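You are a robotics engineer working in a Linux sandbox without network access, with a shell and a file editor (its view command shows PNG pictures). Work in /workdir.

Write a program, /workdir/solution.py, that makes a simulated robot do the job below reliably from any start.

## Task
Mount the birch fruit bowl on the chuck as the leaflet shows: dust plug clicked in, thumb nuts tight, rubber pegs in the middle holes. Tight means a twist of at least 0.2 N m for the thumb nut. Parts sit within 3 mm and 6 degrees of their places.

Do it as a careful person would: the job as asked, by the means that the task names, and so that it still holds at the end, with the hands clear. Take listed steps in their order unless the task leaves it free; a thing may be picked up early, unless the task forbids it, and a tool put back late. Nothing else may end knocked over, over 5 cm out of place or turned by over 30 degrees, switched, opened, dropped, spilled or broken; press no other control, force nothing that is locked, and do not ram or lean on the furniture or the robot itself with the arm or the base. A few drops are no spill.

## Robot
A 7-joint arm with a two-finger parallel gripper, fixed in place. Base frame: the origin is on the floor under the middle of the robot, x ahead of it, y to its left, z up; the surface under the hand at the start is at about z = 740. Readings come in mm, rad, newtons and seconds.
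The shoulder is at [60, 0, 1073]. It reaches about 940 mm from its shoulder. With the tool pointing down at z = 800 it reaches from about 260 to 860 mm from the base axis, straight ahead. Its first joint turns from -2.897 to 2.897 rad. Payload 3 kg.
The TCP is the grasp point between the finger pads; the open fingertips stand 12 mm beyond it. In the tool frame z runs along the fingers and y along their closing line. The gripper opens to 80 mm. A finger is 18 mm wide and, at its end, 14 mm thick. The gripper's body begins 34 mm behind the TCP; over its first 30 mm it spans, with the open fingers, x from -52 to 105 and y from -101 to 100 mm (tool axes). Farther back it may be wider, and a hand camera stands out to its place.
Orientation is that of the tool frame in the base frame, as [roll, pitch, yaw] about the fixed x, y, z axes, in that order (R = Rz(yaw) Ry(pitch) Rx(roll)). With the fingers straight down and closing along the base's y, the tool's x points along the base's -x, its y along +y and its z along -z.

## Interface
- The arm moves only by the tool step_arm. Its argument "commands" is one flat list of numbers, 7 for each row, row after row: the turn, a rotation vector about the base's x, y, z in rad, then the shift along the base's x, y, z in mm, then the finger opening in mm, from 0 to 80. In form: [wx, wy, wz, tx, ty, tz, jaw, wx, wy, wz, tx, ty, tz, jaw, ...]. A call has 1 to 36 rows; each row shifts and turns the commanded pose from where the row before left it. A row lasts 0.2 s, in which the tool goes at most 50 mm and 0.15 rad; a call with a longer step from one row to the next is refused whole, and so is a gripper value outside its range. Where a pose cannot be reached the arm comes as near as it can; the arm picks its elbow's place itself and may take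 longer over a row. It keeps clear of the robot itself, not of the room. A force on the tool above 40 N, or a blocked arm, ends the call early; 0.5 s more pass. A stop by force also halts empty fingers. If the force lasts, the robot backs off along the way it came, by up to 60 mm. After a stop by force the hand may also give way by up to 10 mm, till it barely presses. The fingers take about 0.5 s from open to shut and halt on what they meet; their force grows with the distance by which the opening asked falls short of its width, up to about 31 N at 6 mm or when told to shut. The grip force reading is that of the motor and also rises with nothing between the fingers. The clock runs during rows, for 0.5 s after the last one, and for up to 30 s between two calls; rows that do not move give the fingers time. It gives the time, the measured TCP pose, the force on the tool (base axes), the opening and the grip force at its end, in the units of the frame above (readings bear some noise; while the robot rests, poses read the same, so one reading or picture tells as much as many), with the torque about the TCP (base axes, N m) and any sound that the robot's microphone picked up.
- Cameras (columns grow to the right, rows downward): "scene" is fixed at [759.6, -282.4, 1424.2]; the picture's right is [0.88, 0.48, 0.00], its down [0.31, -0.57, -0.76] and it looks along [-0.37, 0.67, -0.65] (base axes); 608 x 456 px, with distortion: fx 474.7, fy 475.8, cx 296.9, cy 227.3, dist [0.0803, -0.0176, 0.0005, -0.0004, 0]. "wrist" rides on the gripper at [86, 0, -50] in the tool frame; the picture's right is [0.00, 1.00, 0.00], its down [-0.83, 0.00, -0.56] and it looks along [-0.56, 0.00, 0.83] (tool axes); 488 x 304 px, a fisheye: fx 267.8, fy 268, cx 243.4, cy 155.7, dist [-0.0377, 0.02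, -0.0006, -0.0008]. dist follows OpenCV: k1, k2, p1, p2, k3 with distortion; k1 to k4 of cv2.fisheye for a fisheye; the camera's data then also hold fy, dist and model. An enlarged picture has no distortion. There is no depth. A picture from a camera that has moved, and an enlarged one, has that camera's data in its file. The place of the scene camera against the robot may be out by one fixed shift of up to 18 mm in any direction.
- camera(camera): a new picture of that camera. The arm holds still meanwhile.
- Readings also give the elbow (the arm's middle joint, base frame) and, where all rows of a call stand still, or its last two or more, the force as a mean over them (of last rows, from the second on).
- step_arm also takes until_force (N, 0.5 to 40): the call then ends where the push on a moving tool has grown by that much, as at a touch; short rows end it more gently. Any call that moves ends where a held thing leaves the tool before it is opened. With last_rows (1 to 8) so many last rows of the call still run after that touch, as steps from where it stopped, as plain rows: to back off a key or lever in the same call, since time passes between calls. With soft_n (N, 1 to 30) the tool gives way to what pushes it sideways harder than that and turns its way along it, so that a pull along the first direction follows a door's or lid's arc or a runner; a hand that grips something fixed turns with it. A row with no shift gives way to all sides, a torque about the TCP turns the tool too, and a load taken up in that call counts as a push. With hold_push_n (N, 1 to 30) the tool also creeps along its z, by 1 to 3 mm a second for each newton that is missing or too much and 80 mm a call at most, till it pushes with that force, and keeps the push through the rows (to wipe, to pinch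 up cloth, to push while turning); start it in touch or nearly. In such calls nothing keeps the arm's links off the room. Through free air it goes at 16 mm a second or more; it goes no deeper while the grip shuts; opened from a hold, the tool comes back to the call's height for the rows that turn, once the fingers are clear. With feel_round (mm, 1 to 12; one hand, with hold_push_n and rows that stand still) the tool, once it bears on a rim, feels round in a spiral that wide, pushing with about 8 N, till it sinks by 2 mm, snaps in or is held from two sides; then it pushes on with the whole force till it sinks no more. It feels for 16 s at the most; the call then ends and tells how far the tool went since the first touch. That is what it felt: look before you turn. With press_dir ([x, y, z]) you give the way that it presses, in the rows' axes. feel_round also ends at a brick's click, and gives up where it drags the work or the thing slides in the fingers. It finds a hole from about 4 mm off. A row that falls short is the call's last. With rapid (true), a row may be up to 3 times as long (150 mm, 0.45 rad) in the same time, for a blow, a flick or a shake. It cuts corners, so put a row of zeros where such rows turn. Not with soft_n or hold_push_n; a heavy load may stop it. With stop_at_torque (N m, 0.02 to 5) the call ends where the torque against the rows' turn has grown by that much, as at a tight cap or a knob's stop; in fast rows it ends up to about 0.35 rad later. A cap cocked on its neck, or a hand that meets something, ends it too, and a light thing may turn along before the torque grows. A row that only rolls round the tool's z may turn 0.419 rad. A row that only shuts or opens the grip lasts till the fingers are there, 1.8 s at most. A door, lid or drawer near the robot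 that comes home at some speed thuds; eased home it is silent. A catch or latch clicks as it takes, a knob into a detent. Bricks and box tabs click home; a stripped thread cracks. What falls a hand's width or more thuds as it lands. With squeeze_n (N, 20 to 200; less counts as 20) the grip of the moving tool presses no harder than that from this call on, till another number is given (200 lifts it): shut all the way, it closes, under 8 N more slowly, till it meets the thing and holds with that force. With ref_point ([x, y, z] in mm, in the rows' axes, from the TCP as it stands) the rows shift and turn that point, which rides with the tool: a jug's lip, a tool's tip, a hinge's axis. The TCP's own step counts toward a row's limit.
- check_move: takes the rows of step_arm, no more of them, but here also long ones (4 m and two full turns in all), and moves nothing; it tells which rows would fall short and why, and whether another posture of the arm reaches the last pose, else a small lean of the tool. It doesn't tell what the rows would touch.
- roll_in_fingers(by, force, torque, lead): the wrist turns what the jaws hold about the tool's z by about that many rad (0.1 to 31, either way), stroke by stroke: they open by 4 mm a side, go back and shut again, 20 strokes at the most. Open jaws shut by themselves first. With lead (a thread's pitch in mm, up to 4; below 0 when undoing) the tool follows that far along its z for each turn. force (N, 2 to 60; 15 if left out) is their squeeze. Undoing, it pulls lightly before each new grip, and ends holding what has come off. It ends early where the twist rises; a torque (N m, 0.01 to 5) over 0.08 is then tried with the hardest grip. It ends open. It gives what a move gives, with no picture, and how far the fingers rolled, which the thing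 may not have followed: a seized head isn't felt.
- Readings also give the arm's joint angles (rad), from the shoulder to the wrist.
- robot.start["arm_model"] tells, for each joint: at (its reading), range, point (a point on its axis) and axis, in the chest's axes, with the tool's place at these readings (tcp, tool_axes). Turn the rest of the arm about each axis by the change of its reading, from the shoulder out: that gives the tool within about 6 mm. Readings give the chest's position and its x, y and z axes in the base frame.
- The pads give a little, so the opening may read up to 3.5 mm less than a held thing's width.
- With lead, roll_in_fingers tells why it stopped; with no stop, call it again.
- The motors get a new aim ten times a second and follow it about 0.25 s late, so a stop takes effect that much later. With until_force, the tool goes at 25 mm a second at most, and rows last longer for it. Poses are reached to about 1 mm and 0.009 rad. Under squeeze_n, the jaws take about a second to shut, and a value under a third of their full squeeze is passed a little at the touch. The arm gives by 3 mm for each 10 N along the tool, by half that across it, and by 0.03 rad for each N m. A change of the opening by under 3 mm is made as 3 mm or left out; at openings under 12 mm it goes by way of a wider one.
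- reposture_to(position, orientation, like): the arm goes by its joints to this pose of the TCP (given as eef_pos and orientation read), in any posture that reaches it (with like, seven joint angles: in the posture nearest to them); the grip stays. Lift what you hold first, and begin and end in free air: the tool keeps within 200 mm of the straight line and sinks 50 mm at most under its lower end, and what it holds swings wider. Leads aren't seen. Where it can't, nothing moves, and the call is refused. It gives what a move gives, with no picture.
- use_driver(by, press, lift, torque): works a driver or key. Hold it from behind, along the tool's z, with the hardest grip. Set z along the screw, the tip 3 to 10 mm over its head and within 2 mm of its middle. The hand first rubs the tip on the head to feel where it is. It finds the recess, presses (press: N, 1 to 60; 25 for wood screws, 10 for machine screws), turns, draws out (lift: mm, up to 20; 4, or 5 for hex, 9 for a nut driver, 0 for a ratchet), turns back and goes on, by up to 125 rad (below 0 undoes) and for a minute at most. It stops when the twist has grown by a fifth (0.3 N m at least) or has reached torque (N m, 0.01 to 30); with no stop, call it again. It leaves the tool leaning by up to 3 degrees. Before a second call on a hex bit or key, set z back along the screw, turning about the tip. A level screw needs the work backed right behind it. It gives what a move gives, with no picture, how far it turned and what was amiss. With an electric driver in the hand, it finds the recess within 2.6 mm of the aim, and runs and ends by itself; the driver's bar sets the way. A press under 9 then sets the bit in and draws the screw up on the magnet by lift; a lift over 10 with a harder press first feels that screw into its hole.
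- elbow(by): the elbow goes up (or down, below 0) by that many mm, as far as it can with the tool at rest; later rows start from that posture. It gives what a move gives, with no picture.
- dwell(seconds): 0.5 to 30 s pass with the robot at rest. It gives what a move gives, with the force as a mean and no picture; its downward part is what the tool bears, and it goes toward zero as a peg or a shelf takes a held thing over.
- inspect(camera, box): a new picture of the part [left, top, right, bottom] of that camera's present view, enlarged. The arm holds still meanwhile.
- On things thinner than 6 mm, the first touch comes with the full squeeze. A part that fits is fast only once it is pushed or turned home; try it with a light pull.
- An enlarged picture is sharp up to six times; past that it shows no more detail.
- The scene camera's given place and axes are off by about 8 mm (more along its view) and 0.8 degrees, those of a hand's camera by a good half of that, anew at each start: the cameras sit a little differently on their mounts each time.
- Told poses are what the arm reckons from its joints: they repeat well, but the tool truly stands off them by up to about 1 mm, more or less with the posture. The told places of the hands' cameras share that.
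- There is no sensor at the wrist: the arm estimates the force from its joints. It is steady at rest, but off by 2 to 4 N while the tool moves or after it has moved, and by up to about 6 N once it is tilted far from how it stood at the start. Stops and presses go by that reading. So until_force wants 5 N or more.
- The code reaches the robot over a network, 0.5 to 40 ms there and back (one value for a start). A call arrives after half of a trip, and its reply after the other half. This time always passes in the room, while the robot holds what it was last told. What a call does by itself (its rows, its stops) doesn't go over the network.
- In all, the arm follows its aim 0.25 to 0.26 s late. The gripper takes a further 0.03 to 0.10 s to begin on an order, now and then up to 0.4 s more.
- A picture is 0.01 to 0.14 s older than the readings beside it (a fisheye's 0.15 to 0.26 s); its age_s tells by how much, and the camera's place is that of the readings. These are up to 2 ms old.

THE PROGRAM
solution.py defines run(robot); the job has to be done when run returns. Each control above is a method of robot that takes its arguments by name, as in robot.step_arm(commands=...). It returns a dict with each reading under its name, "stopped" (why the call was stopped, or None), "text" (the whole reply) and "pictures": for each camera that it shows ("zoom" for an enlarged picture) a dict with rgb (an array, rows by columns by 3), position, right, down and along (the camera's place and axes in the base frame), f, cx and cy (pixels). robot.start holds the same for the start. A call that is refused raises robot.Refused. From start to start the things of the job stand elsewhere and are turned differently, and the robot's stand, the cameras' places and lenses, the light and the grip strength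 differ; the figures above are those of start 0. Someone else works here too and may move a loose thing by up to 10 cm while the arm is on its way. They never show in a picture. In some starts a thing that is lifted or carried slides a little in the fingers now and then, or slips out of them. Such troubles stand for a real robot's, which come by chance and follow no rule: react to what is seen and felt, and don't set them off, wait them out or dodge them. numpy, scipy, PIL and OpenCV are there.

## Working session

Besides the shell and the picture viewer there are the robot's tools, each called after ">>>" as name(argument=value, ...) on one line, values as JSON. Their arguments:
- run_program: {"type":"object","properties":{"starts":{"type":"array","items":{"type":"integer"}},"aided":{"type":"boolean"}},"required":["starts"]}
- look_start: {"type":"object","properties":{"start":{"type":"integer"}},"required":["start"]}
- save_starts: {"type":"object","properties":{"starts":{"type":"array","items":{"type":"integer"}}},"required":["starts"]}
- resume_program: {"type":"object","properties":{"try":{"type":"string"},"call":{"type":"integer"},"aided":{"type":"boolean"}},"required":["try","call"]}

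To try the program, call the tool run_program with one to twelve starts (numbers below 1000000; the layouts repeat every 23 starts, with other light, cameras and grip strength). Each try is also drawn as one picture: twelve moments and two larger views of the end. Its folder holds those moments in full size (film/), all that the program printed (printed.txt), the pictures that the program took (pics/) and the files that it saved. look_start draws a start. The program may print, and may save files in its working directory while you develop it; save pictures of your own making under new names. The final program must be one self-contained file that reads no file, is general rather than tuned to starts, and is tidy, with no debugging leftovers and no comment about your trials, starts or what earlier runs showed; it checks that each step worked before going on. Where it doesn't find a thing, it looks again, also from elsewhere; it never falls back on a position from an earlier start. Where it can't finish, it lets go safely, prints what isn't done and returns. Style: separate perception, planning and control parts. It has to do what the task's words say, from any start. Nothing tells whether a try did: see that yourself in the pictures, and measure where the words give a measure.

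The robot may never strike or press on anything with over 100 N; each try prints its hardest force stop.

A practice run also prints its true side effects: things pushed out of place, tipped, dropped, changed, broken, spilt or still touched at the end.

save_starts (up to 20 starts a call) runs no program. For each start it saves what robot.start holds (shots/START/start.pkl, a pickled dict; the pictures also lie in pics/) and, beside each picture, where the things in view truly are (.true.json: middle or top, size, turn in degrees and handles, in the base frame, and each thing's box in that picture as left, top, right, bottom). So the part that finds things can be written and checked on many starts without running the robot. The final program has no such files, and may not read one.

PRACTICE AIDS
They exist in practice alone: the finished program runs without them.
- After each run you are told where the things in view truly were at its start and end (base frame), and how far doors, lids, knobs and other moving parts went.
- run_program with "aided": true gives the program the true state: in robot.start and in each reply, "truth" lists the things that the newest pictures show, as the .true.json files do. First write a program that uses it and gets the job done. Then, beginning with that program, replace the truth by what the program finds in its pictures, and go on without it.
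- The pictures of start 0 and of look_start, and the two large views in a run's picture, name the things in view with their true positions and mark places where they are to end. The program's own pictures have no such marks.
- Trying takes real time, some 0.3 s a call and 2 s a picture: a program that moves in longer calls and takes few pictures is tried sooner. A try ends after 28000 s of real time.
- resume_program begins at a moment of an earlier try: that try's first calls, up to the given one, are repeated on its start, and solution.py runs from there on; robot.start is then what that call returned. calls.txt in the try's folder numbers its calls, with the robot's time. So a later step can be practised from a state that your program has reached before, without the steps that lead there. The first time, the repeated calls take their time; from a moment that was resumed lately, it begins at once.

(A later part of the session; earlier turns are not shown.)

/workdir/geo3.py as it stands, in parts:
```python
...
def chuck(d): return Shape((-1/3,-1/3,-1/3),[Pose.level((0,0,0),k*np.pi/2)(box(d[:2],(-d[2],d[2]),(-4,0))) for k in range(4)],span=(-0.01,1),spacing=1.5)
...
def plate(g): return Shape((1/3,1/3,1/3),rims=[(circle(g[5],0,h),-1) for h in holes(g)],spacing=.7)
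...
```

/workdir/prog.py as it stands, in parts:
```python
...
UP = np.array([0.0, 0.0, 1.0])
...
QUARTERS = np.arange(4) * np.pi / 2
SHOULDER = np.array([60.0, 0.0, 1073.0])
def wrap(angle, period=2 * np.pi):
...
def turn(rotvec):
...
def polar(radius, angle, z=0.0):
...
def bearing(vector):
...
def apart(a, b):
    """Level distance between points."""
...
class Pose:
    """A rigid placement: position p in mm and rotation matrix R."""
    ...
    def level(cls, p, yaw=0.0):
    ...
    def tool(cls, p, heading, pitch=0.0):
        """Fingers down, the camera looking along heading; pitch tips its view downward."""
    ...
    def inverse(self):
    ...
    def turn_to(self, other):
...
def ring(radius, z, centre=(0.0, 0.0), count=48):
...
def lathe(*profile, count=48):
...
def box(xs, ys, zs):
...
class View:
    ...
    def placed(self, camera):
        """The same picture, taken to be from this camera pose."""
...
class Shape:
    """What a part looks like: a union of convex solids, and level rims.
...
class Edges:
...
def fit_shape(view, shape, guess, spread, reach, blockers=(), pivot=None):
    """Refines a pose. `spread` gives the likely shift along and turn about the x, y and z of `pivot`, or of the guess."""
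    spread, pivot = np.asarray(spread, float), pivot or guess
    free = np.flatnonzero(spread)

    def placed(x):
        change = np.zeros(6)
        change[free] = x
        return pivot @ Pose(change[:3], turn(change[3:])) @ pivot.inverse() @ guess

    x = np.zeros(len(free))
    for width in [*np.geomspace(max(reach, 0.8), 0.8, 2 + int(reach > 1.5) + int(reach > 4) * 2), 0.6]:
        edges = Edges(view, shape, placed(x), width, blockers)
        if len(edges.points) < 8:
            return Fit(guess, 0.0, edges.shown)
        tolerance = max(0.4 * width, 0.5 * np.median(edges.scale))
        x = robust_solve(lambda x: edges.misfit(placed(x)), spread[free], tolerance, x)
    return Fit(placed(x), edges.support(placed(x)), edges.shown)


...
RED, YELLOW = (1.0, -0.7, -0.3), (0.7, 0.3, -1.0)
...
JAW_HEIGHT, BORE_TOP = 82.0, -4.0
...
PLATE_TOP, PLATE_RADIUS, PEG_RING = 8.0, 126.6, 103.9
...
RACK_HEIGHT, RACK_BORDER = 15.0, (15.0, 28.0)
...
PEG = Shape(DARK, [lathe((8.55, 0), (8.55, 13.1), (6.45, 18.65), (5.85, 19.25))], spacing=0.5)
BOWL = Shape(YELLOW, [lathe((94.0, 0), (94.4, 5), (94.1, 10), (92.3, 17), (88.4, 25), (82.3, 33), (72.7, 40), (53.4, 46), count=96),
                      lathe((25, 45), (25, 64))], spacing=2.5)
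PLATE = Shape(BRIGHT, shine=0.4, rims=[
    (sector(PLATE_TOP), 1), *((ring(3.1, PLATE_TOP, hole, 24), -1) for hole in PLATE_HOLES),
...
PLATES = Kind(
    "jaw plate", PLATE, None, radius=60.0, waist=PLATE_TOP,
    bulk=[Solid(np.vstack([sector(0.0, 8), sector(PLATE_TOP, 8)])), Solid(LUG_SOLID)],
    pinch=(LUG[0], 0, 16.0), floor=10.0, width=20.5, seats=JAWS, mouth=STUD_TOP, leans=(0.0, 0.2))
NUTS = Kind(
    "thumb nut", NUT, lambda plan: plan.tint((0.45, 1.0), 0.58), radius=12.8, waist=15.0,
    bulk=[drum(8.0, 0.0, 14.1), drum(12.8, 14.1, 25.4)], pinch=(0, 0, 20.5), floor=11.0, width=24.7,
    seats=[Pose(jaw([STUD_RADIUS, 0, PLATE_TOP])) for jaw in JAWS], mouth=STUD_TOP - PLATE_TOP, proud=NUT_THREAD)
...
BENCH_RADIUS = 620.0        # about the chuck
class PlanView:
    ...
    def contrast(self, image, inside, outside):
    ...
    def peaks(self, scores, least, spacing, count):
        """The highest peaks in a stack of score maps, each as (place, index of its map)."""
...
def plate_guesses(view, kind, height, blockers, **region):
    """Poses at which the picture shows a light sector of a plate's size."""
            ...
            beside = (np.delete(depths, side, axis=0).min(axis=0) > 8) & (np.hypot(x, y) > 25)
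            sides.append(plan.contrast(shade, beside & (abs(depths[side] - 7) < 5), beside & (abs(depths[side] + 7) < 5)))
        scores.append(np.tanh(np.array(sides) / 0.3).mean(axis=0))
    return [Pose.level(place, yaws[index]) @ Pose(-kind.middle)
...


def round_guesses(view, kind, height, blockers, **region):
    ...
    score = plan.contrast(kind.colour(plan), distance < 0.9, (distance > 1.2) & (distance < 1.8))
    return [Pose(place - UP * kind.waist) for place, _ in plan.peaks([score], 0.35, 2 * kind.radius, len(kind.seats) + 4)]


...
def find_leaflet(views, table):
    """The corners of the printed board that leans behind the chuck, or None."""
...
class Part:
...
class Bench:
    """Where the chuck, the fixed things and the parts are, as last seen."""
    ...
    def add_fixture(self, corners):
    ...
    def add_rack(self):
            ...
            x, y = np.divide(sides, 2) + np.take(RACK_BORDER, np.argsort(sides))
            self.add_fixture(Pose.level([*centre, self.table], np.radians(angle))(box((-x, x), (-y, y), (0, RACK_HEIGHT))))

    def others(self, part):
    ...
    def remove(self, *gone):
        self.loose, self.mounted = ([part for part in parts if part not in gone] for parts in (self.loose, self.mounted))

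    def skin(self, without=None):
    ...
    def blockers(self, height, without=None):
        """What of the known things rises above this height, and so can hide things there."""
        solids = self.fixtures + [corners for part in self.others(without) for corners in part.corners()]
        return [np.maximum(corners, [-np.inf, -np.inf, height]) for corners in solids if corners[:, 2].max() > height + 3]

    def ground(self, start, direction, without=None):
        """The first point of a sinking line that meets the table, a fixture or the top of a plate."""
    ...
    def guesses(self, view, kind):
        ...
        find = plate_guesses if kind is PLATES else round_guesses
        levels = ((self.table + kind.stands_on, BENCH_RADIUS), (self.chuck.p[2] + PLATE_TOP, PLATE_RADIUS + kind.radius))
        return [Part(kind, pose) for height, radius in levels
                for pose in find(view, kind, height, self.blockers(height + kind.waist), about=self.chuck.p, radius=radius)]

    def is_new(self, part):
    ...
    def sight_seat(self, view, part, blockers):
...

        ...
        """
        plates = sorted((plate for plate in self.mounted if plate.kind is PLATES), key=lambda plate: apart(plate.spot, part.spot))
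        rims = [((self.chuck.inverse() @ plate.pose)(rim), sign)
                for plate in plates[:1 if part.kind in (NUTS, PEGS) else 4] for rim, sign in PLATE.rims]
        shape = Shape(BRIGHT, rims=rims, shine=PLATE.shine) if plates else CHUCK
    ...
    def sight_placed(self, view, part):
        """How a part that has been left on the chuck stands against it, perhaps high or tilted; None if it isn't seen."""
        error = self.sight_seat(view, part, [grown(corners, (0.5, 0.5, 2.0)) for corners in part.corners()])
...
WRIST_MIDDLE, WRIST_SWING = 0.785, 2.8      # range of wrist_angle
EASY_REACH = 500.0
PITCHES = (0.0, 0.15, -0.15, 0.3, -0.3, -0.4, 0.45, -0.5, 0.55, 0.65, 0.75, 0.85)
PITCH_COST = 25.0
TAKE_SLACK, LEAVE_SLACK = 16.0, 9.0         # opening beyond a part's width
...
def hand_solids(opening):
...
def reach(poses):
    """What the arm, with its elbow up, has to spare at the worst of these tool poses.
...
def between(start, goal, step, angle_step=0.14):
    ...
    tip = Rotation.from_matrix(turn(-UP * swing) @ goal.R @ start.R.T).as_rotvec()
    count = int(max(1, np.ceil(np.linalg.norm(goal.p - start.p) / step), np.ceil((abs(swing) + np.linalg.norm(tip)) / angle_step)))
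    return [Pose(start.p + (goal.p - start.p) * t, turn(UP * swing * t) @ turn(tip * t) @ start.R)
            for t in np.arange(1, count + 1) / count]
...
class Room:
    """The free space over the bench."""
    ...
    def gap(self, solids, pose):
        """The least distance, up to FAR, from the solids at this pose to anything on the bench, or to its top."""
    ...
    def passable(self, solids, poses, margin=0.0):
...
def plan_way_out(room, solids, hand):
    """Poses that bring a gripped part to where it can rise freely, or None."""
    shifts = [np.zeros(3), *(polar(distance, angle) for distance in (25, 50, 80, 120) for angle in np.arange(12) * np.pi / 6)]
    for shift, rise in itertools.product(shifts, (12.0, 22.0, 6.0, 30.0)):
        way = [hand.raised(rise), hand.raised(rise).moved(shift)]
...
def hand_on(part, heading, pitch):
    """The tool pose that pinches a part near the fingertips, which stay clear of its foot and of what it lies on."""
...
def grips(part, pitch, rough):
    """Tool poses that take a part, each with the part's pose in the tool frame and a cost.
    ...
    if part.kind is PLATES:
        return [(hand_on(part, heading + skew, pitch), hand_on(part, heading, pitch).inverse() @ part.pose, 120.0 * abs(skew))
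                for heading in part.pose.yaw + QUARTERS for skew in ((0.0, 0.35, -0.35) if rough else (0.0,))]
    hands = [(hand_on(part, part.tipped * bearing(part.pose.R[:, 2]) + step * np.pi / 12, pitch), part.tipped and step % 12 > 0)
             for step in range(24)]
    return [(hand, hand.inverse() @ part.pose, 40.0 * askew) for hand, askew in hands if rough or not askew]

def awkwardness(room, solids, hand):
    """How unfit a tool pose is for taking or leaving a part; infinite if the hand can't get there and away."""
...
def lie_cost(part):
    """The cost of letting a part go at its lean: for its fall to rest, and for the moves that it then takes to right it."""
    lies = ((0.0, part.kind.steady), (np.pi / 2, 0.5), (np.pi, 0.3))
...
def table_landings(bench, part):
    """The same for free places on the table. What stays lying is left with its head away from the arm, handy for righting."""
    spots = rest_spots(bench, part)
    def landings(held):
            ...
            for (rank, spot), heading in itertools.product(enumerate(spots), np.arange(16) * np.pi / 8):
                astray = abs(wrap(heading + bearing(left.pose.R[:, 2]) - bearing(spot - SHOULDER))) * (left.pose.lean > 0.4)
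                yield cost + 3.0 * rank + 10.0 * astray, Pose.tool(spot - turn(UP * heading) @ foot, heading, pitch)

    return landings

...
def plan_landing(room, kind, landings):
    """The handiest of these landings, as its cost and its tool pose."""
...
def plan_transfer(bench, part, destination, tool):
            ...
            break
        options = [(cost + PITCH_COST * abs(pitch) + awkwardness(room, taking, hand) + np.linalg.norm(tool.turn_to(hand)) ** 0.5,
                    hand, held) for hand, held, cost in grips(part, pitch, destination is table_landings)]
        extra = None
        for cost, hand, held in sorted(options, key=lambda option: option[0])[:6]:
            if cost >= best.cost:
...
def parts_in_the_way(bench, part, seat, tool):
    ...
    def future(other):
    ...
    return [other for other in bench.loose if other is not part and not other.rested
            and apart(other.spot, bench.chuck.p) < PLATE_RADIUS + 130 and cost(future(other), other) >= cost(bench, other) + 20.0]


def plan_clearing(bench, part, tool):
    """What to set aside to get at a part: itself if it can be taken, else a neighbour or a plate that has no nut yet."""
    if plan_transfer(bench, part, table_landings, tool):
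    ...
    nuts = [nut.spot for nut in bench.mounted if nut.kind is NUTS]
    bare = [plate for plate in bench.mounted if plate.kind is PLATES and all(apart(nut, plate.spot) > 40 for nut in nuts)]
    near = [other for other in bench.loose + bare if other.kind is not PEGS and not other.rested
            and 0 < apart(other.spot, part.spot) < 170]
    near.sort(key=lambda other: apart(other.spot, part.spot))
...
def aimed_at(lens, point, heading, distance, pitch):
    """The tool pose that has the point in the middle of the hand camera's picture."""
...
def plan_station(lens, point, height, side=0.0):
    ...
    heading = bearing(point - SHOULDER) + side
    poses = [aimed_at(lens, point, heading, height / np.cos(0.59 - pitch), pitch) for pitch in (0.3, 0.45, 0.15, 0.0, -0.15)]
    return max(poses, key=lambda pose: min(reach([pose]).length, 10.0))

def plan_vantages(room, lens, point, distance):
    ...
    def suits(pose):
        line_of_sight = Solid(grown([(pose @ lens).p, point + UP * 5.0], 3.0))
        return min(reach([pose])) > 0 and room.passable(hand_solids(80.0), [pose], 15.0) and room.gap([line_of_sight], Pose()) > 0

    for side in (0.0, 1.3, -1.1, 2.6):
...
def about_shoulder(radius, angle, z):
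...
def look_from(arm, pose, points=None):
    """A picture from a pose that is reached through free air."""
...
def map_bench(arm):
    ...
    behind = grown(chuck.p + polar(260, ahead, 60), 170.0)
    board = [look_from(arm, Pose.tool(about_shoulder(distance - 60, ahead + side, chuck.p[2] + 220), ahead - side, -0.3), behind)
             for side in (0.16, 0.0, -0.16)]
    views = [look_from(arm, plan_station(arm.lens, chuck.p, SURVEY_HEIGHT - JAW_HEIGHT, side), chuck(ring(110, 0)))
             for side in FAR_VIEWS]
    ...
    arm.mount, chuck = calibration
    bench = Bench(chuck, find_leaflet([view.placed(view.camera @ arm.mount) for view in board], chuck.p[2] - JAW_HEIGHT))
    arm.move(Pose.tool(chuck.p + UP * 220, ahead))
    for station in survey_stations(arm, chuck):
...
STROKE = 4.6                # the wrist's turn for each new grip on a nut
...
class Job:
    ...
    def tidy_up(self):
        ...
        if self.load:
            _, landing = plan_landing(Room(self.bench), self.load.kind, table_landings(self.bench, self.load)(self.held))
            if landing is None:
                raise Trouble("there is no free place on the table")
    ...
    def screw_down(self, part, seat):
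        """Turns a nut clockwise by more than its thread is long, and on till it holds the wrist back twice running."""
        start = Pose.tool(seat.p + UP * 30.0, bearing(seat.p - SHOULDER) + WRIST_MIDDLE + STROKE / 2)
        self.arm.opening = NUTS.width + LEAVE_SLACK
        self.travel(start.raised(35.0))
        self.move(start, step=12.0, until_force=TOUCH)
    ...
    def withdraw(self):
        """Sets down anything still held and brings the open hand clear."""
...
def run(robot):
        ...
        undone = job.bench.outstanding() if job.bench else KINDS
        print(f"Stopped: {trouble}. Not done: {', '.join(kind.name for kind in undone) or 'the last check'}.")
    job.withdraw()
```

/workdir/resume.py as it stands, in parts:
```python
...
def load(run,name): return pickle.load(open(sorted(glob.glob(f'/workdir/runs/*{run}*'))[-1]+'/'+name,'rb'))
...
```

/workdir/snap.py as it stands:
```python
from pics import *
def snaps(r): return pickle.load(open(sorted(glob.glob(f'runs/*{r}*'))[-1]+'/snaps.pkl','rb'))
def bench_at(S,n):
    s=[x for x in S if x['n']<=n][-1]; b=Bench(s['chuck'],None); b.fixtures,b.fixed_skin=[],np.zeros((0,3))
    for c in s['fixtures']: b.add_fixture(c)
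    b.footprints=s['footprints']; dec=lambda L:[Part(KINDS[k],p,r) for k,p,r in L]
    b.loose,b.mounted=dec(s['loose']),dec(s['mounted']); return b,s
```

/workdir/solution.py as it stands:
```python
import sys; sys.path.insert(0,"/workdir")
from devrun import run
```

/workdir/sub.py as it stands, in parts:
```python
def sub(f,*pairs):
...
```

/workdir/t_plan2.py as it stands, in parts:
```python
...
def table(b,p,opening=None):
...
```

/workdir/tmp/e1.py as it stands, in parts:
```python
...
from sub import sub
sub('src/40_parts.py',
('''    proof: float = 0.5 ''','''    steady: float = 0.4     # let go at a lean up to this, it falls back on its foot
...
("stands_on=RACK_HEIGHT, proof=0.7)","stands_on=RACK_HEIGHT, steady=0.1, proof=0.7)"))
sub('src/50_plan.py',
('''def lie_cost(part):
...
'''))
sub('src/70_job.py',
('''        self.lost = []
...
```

```bash
cd /workdir; cp prog.py tmp/prog_pre_tidy.py; python3 - <<'E'
from sub import sub
sub('src/30_view.py',('''    """Refines a pose. `spread` gives the likely shift along and turn about the x, y and z of `pivot`, or of the guess."""''',
'''    """Refines a pose. `spread` gives the likely shifts along and turns about the axes of `pivot`, or of the guess."""'''))
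sub('src/40_parts.py',('''BOWL = Shape(YELLOW, [lathe((94.0, 0), (94.4, 5), (94.1, 10), (92.3, 17), (88.4, 25), (82.3, 33), (72.7, 40), (53.4, 46), count=96),
''','''BOWL = Shape(YELLOW, [lathe((94.0, 0), (94.4, 5), (94.1, 10), (92.3, 17), (88.4, 25), (82.3, 33), (72.7, 40),
                            (53.4, 46), count=96),
'''))
sub('src/45_find.py',('''            sides.append(plan.contrast(shade, beside & (abs(depths[side] - 7) < 5), beside & (abs(depths[side] + 7) < 5)))
''','''            inside, outside = (beside & (abs(depths[side] - depth) < 5) for depth in (7, -7))
            sides.append(plan.contrast(shade, inside, outside))
'''),
('''    return [Pose(place - UP * kind.waist) for place, _ in plan.peaks([score], 0.35, 2 * kind.radius, len(kind.seats) + 4)]
''','''    peaks = plan.peaks([score], 0.35, 2 * kind.radius, len(kind.seats) + 4)
    return [Pose(place - UP * kind.waist) for place, _ in peaks]
'''))
sub('src/48_bench.py',('''            self.add_fixture(Pose.level([*centre, self.table], np.radians(angle))(box((-x, x), (-y, y), (0, RACK_HEIGHT))))
''','''            rack = Pose.level([*centre, self.table], np.radians(angle))
            self.add_fixture(rack(box((-x, x), (-y, y), (0, RACK_HEIGHT))))
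'''),
('''        self.loose, self.mounted = ([part for part in parts if part not in gone] for parts in (self.loose, self.mounted))
''','''        self.loose = [part for part in self.loose if part not in gone]
        self.mounted = [part for part in self.mounted if part not in gone]
'''),
('''        return [np.maximum(corners, [-np.inf, -np.inf, height]) for corners in solids if corners[:, 2].max() > height + 3]
''','''        return [np.maximum(corners, [-np.inf, -np.inf, height])
                for corners in solids if corners[:, 2].max() > height + 3]
'''),
('''        levels = ((self.table + kind.stands_on, BENCH_RADIUS), (self.chuck.p[2] + PLATE_TOP, PLATE_RADIUS + kind.radius))
''','''        levels = ((self.table + kind.stands_on, BENCH_RADIUS),
                  (self.chuck.p[2] + PLATE_TOP, PLATE_RADIUS + kind.radius))
'''),
('''        return [Part(kind, pose) for height, radius in levels
                for pose in find(view, kind, height, self.blockers(height + kind.waist), about=self.chuck.p, radius=radius)]
''','''        return [Part(kind, pose) for height, radius in levels for pose in
                find(view, kind, height, self.blockers(height + kind.waist), about=self.chuck.p, radius=radius)]
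'''),
('''        plates = sorted((plate for plate in self.mounted if plate.kind is PLATES), key=lambda plate: apart(plate.spot, part.spot))
''','''        plates = sorted((plate for plate in self.mounted if plate.kind is PLATES),
                        key=lambda plate: apart(plate.spot, part.spot))
'''),
('''"""How a part that has been left on the chuck stands against it, perhaps high or tilted; None if it isn't seen."""''',
 '''"""How a part left on the chuck stands against it, perhaps high or tilted; None if it isn't seen."""'''))
sub('src/50_plan.py',('''    count = int(max(1, np.ceil(np.linalg.norm(goal.p - start.p) / step), np.ceil((abs(swing) + np.linalg.norm(tip)) / angle_step)))
''','''    distance, angle = np.linalg.norm(goal.p - start.p), abs(swing) + np.linalg.norm(tip)
    count = int(np.ceil(max(1, distance / step, angle / angle_step)))
'''),
('''    shifts = [np.zeros(3), *(polar(distance, angle) for distance in (25, 50, 80, 120) for angle in np.arange(12) * np.pi / 6)]
''','''    shifts = np.vstack([np.zeros(3), *(ring(distance, 0.0, count=12) for distance in (25, 50, 80, 120))])
'''),
('''        return [(hand_on(part, heading + skew, pitch), hand_on(part, heading, pitch).inverse() @ part.pose, 120.0 * abs(skew))
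                for heading in part.pose.yaw + QUARTERS for skew in ((0.0, 0.35, -0.35) if rough else (0.0,))]
    hands = [(hand_on(part, part.tipped * bearing(part.pose.R[:, 2]) + step * np.pi / 12, pitch), part.tipped and step % 12 > 0)
             for step in range(24)]
''','''        holds = [(heading, hand_on(part, heading, pitch).inverse() @ part.pose) for heading in part.pose.yaw + QUARTERS]
        return [(hand_on(part, heading + skew, pitch), held, 120.0 * abs(skew))
                for heading, held in holds for skew in ((0.0, 0.35, -0.35) if rough else (0.0,))]
    axis = part.tipped * bearing(part.pose.R[:, 2])
    hands = [(hand_on(part, axis + step * np.pi / 12, pitch), part.tipped and step % 12 > 0) for step in range(24)]
'''),
('''"""The cost of letting a part go at its lean: for its fall to rest, and for the moves that it then takes to right it."""''',
 '''"""The cost of letting a part go at its lean: for its fall to rest, and for the moves that then right it."""'''),
('''"""The same for free places on the table. What stays lying is left with its head away from the arm, handy for righting."""''',
 '''"""Like seat_landings, for free places on the table. What stays lying is left with its head away from the arm."""'''),
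('''                astray = abs(wrap(heading + bearing(left.pose.R[:, 2]) - bearing(spot - SHOULDER))) * (left.pose.lean > 0.4)
                yield cost + 3.0 * rank + 10.0 * astray, Pose.tool(spot - turn(UP * heading) @ foot, heading, pitch)
''','''                astray = abs(wrap(heading + bearing(left.pose.R[:, 2]) - bearing(spot - SHOULDER)))
                hand = Pose.tool(spot - turn(UP * heading) @ foot, heading, pitch)
                yield cost + 3.0 * rank + 10.0 * astray * (left.pose.lean > 0.4), hand
'''),
('''        options = [(cost + PITCH_COST * abs(pitch) + awkwardness(room, taking, hand) + np.linalg.norm(tool.turn_to(hand)) ** 0.5,
                    hand, held) for hand, held, cost in grips(part, pitch, destination is table_landings)]
''','''        options = [(cost + PITCH_COST * abs(pitch) + awkwardness(room, taking, hand)
                    + np.linalg.norm(tool.turn_to(hand)) ** 0.5, hand, held)
                   for hand, held, cost in grips(part, pitch, destination is table_landings)]
'''),
('''            and apart(other.spot, bench.chuck.p) < PLATE_RADIUS + 130 and cost(future(other), other) >= cost(bench, other) + 20.0]
''','''            and apart(other.spot, bench.chuck.p) < PLATE_RADIUS + 130
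            and cost(future(other), other) >= cost(bench, other) + 20.0]
'''),
('''"""What to set aside to get at a part: itself if it can be taken, else a neighbour or a plate that has no nut yet."""''',
 '''"""What to set aside to get at a part: itself if it can be taken, else a neighbour or a plate with no nut yet."""'''),
('''    bare = [plate for plate in bench.mounted if plate.kind is PLATES and all(apart(nut, plate.spot) > 40 for nut in nuts)]
''','''    bare = [plate for plate in bench.mounted
            if plate.kind is PLATES and all(apart(nut, plate.spot) > 40 for nut in nuts)]
'''),
('''    poses = [aimed_at(lens, point, heading, height / np.cos(0.59 - pitch), pitch) for pitch in (0.3, 0.45, 0.15, 0.0, -0.15)]
''','''    poses = [aimed_at(lens, point, heading, height / np.cos(LENS_SLANT - pitch), pitch)
             for pitch in (0.3, 0.45, 0.15, 0.0, -0.15)]
'''),
('''EASY_REACH = 500.0
''','''LENS_SLANT = 0.59                           # of the hand camera against the fingers
EASY_REACH = 500.0
'''),
('''        return min(reach([pose])) > 0 and room.passable(hand_solids(80.0), [pose], 15.0) and room.gap([line_of_sight], Pose()) > 0
''','''        return (min(reach([pose])) > 0 and room.passable(hand_solids(80.0), [pose], 15.0)
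                and room.gap([line_of_sight], Pose()) > 0)
'''))
sub('src/65_scout.py',('''    board = [look_from(arm, Pose.tool(about_shoulder(distance - 60, ahead + side, chuck.p[2] + 220), ahead - side, -0.3), behind)
             for side in (0.16, 0.0, -0.16)]
''','''    poses = [Pose.tool(about_shoulder(distance - 60, ahead + side, chuck.p[2] + 220), ahead - side, -0.3)
             for side in (0.16, 0.0, -0.16)]
    board = [look_from(arm, pose, behind) for pose in poses]
'''),
('''    bench = Bench(chuck, find_leaflet([view.placed(view.camera @ arm.mount) for view in board], chuck.p[2] - JAW_HEIGHT))
''','''    board = [view.placed(view.camera @ arm.mount) for view in board]
    bench = Bench(chuck, find_leaflet(board, chuck.p[2] - JAW_HEIGHT))
'''))
sub('src/70_job.py',('''            _, landing = plan_landing(Room(self.bench), self.load.kind, table_landings(self.bench, self.load)(self.held))
''','''            landings = table_landings(self.bench, self.load)(self.held)
            _, landing = plan_landing(Room(self.bench), self.load.kind, landings)
'''),
('''        start = Pose.tool(seat.p + UP * 30.0, bearing(seat.p - SHOULDER) + WRIST_MIDDLE + STROKE / 2)
        self.arm.opening = NUTS.width + LEAVE_SLACK
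''','''        start = Pose.tool(seat.p + UP * 30.0, bearing(seat.p - SHOULDER) + WRIST_MIDDLE + STROKE / 2)
        self.arm.opening = part.kind.width + LEAVE_SLACK
'''),
('''        print(f"Stopped: {trouble}. Not done: {', '.join(kind.name for kind in undone) or 'the last check'}.")
    job.withdraw()''','''        print(f"Stopped: {trouble}. Not done: {', '.join(kind.name for kind in undone) or 'the last check'}.")
    finally:
        job.withdraw()'''))
E
./build.sh; awk 'length>120{print FILENAME":"FNR": "$0}' src/*.py; cat t_sim.py | head -60
```

```text
"""planner-only simulation. usage: t_sim.py mode seed0 count ; modes: plain, moved, slip"""
from snap import *
import prog,time
RUNS=[R[5:] for R in sorted(glob.glob('runs/03[12]_*'))]
def fresh(r):
    S=snaps(r); b,s=bench_at(S,S[0]['n']); return b,s['tool']
def free_place(b,part,centre,radius,rng,lean=0.0,yaw=None):
    known=Solid(grown(np.concatenate(b.footprints),(0,0,100.)))
    for _ in range(300):
        R=turn(polar(lean,rng.uniform(0,6.28)))@turn(UP*(part.pose.yaw if yaw is None else yaw)); q=Part(part.kind,Pose(R=R)@Pose(-part.kind.middle))
        c=np.r_[centre[:2],b.table-q.bottom]+polar(radius*np.sqrt(rng.uniform()),rng.uniform(0,6.28)); q.pose=q.pose.moved(c)
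        if known.distance(c)<-5 and Room(b,part).gap([Solid(x) for x in q.corners()],Pose(UP*3))>2.9 and apart(c,b.chuck.p)>60+part.kind.radius: return q.pose
def sim(r,mode,rng,verbose=False):
    b,tool=fresh(r); log=[]; ev=rng.integers(0,18) if mode!='plain' else -1; info=''
    if mode=='moved':
        p=[x for x in b.loose if x.kind is not PEGS][rng.integers(10)]; q=free_place(b,p,p.middle,100,rng,yaw=p.pose.yaw+rng.normal(0,0.3)); p.pose=q or p.pose; info=f'{p.kind.name} r{apart(p.middle,b.chuck.p):.0f}'
    for step in range(45):
        ks=b.outstanding()
        if not ks: return True,info,log
        part,dest=plan_next(b,ks[0],tool)
        if part is None: return False,info,log
        t=plan_transfer(b,part,dest,tool); k=part.kind
        sk=k is PLATES and abs(wrap(t.hand.heading-part.pose.yaw,np.pi/2))>0.1
        sp=reach([t.hand,backed(t.hand,HOVER),t.landing])
        if dest is table_landings or t.cost>25 or not part.upright: log.append(f"{k.name.split()[1]}{'*' if dest is table_landings else ''}{'SKEW' if sk else ''}{'' if part.upright else '~'}:{t.cost:.0f}{'B' if sp.bend<0 else ''}")
        b.remove(part); tool=backed(t.landing,HOVER)
        if mode=='slip' and step==ev:
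            u=rng.uniform(); c=t.hand.p*(1-u)+t.landing.p*u; lean=0.0 if k.radius>20 else rng.choice([0,np.pi/2,np.pi/2,np.pi][k is PEGS:])
            q=None
            for rad in (50,100,150): q=q or free_place(b,part,c,rad,rng,lean)
            if q: part.pose=q; part.rests=0; b.loose.append(part); info=f'{k.name} lean {lean:.1f} r{apart(part.middle,b.chuck.p):.0f} d{apart(part.middle,SHOULDER):.0f} m{len(b.mounted)}'; log=['SLIP']; continue
        part.pose=t.landing@t.held
        if dest is table_landings:
            lean=part.pose.lean; new=0.0 if lean<0.42 else np.pi/2 if lean<2.6 else np.pi
            if abs(new-lean)>1e-3:
                ax=unit(np.cross(UP,part.pose.R[:,2])); m=part.middle; part.pose=Pose(m,turn(ax*(new-lean))@part.pose.R)@Pose(-k.middle); part.pose=part.pose.raised(b.table-part.bottom)
            part.rests+=1; b.loose.append(part)
        else: b.mounted.append(Part(k,part.pose.raised(-k.proud)))
    return False,info+' LOOP',log[:12]
if __name__=='__main__':
    mode,s0,n=sys.argv[1],int(sys.argv[2]),int(sys.argv[3])
    for s in range(s0,s0+n):
        t0=time.time(); r=RUNS[s%12]; ok,info,log=sim(r,mode,np.random.default_rng(s)); print(s,r[-2:],'ok' if ok else 'FAIL',info,*log,f'{time.time()-t0:.0f}s',flush=True)
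```

```bash
cd /workdir; (python3 t_sim.py plain 0 6 > tmp/s1.txt &  python3 t_sim.py plain 6 6 > tmp/s2.txt; wait); cat tmp/s1.txt tmp/s2.txt; cp prog.py solution.py; cp prog.py tmp/prog_047.py; grep -n 'open(\|import os\|pickle\|/workdir\|start[0-9]\|run 0' solution.py; wc -l solution.py
```

```text
0 69 ok  nut*:2 29s
1 79 ok  nut*:40B nut*:11 42s
2 70 ok  nut*:1 23s
3 71 ok  nut*:53B nut*:2 plate:27 104s
4 72 ok  nut*:28 plate*:29 40s
5 73 ok  nut*:11 plate*:5 117s
6 74 ok  nut*:62B nut*:58 plate*:3 37s
7 75 ok  nut*:20 nut*:10 52s
8 76 ok  plate*:14 nut*:33 plate:40 peg:43 peg:26 43s
9 77 ok  42s
10 78 ok  plug:41B plate:31 71s
11 80 ok  nut*:47B plate:33 plate*SKEW:68 80s
1798 solution.py
```

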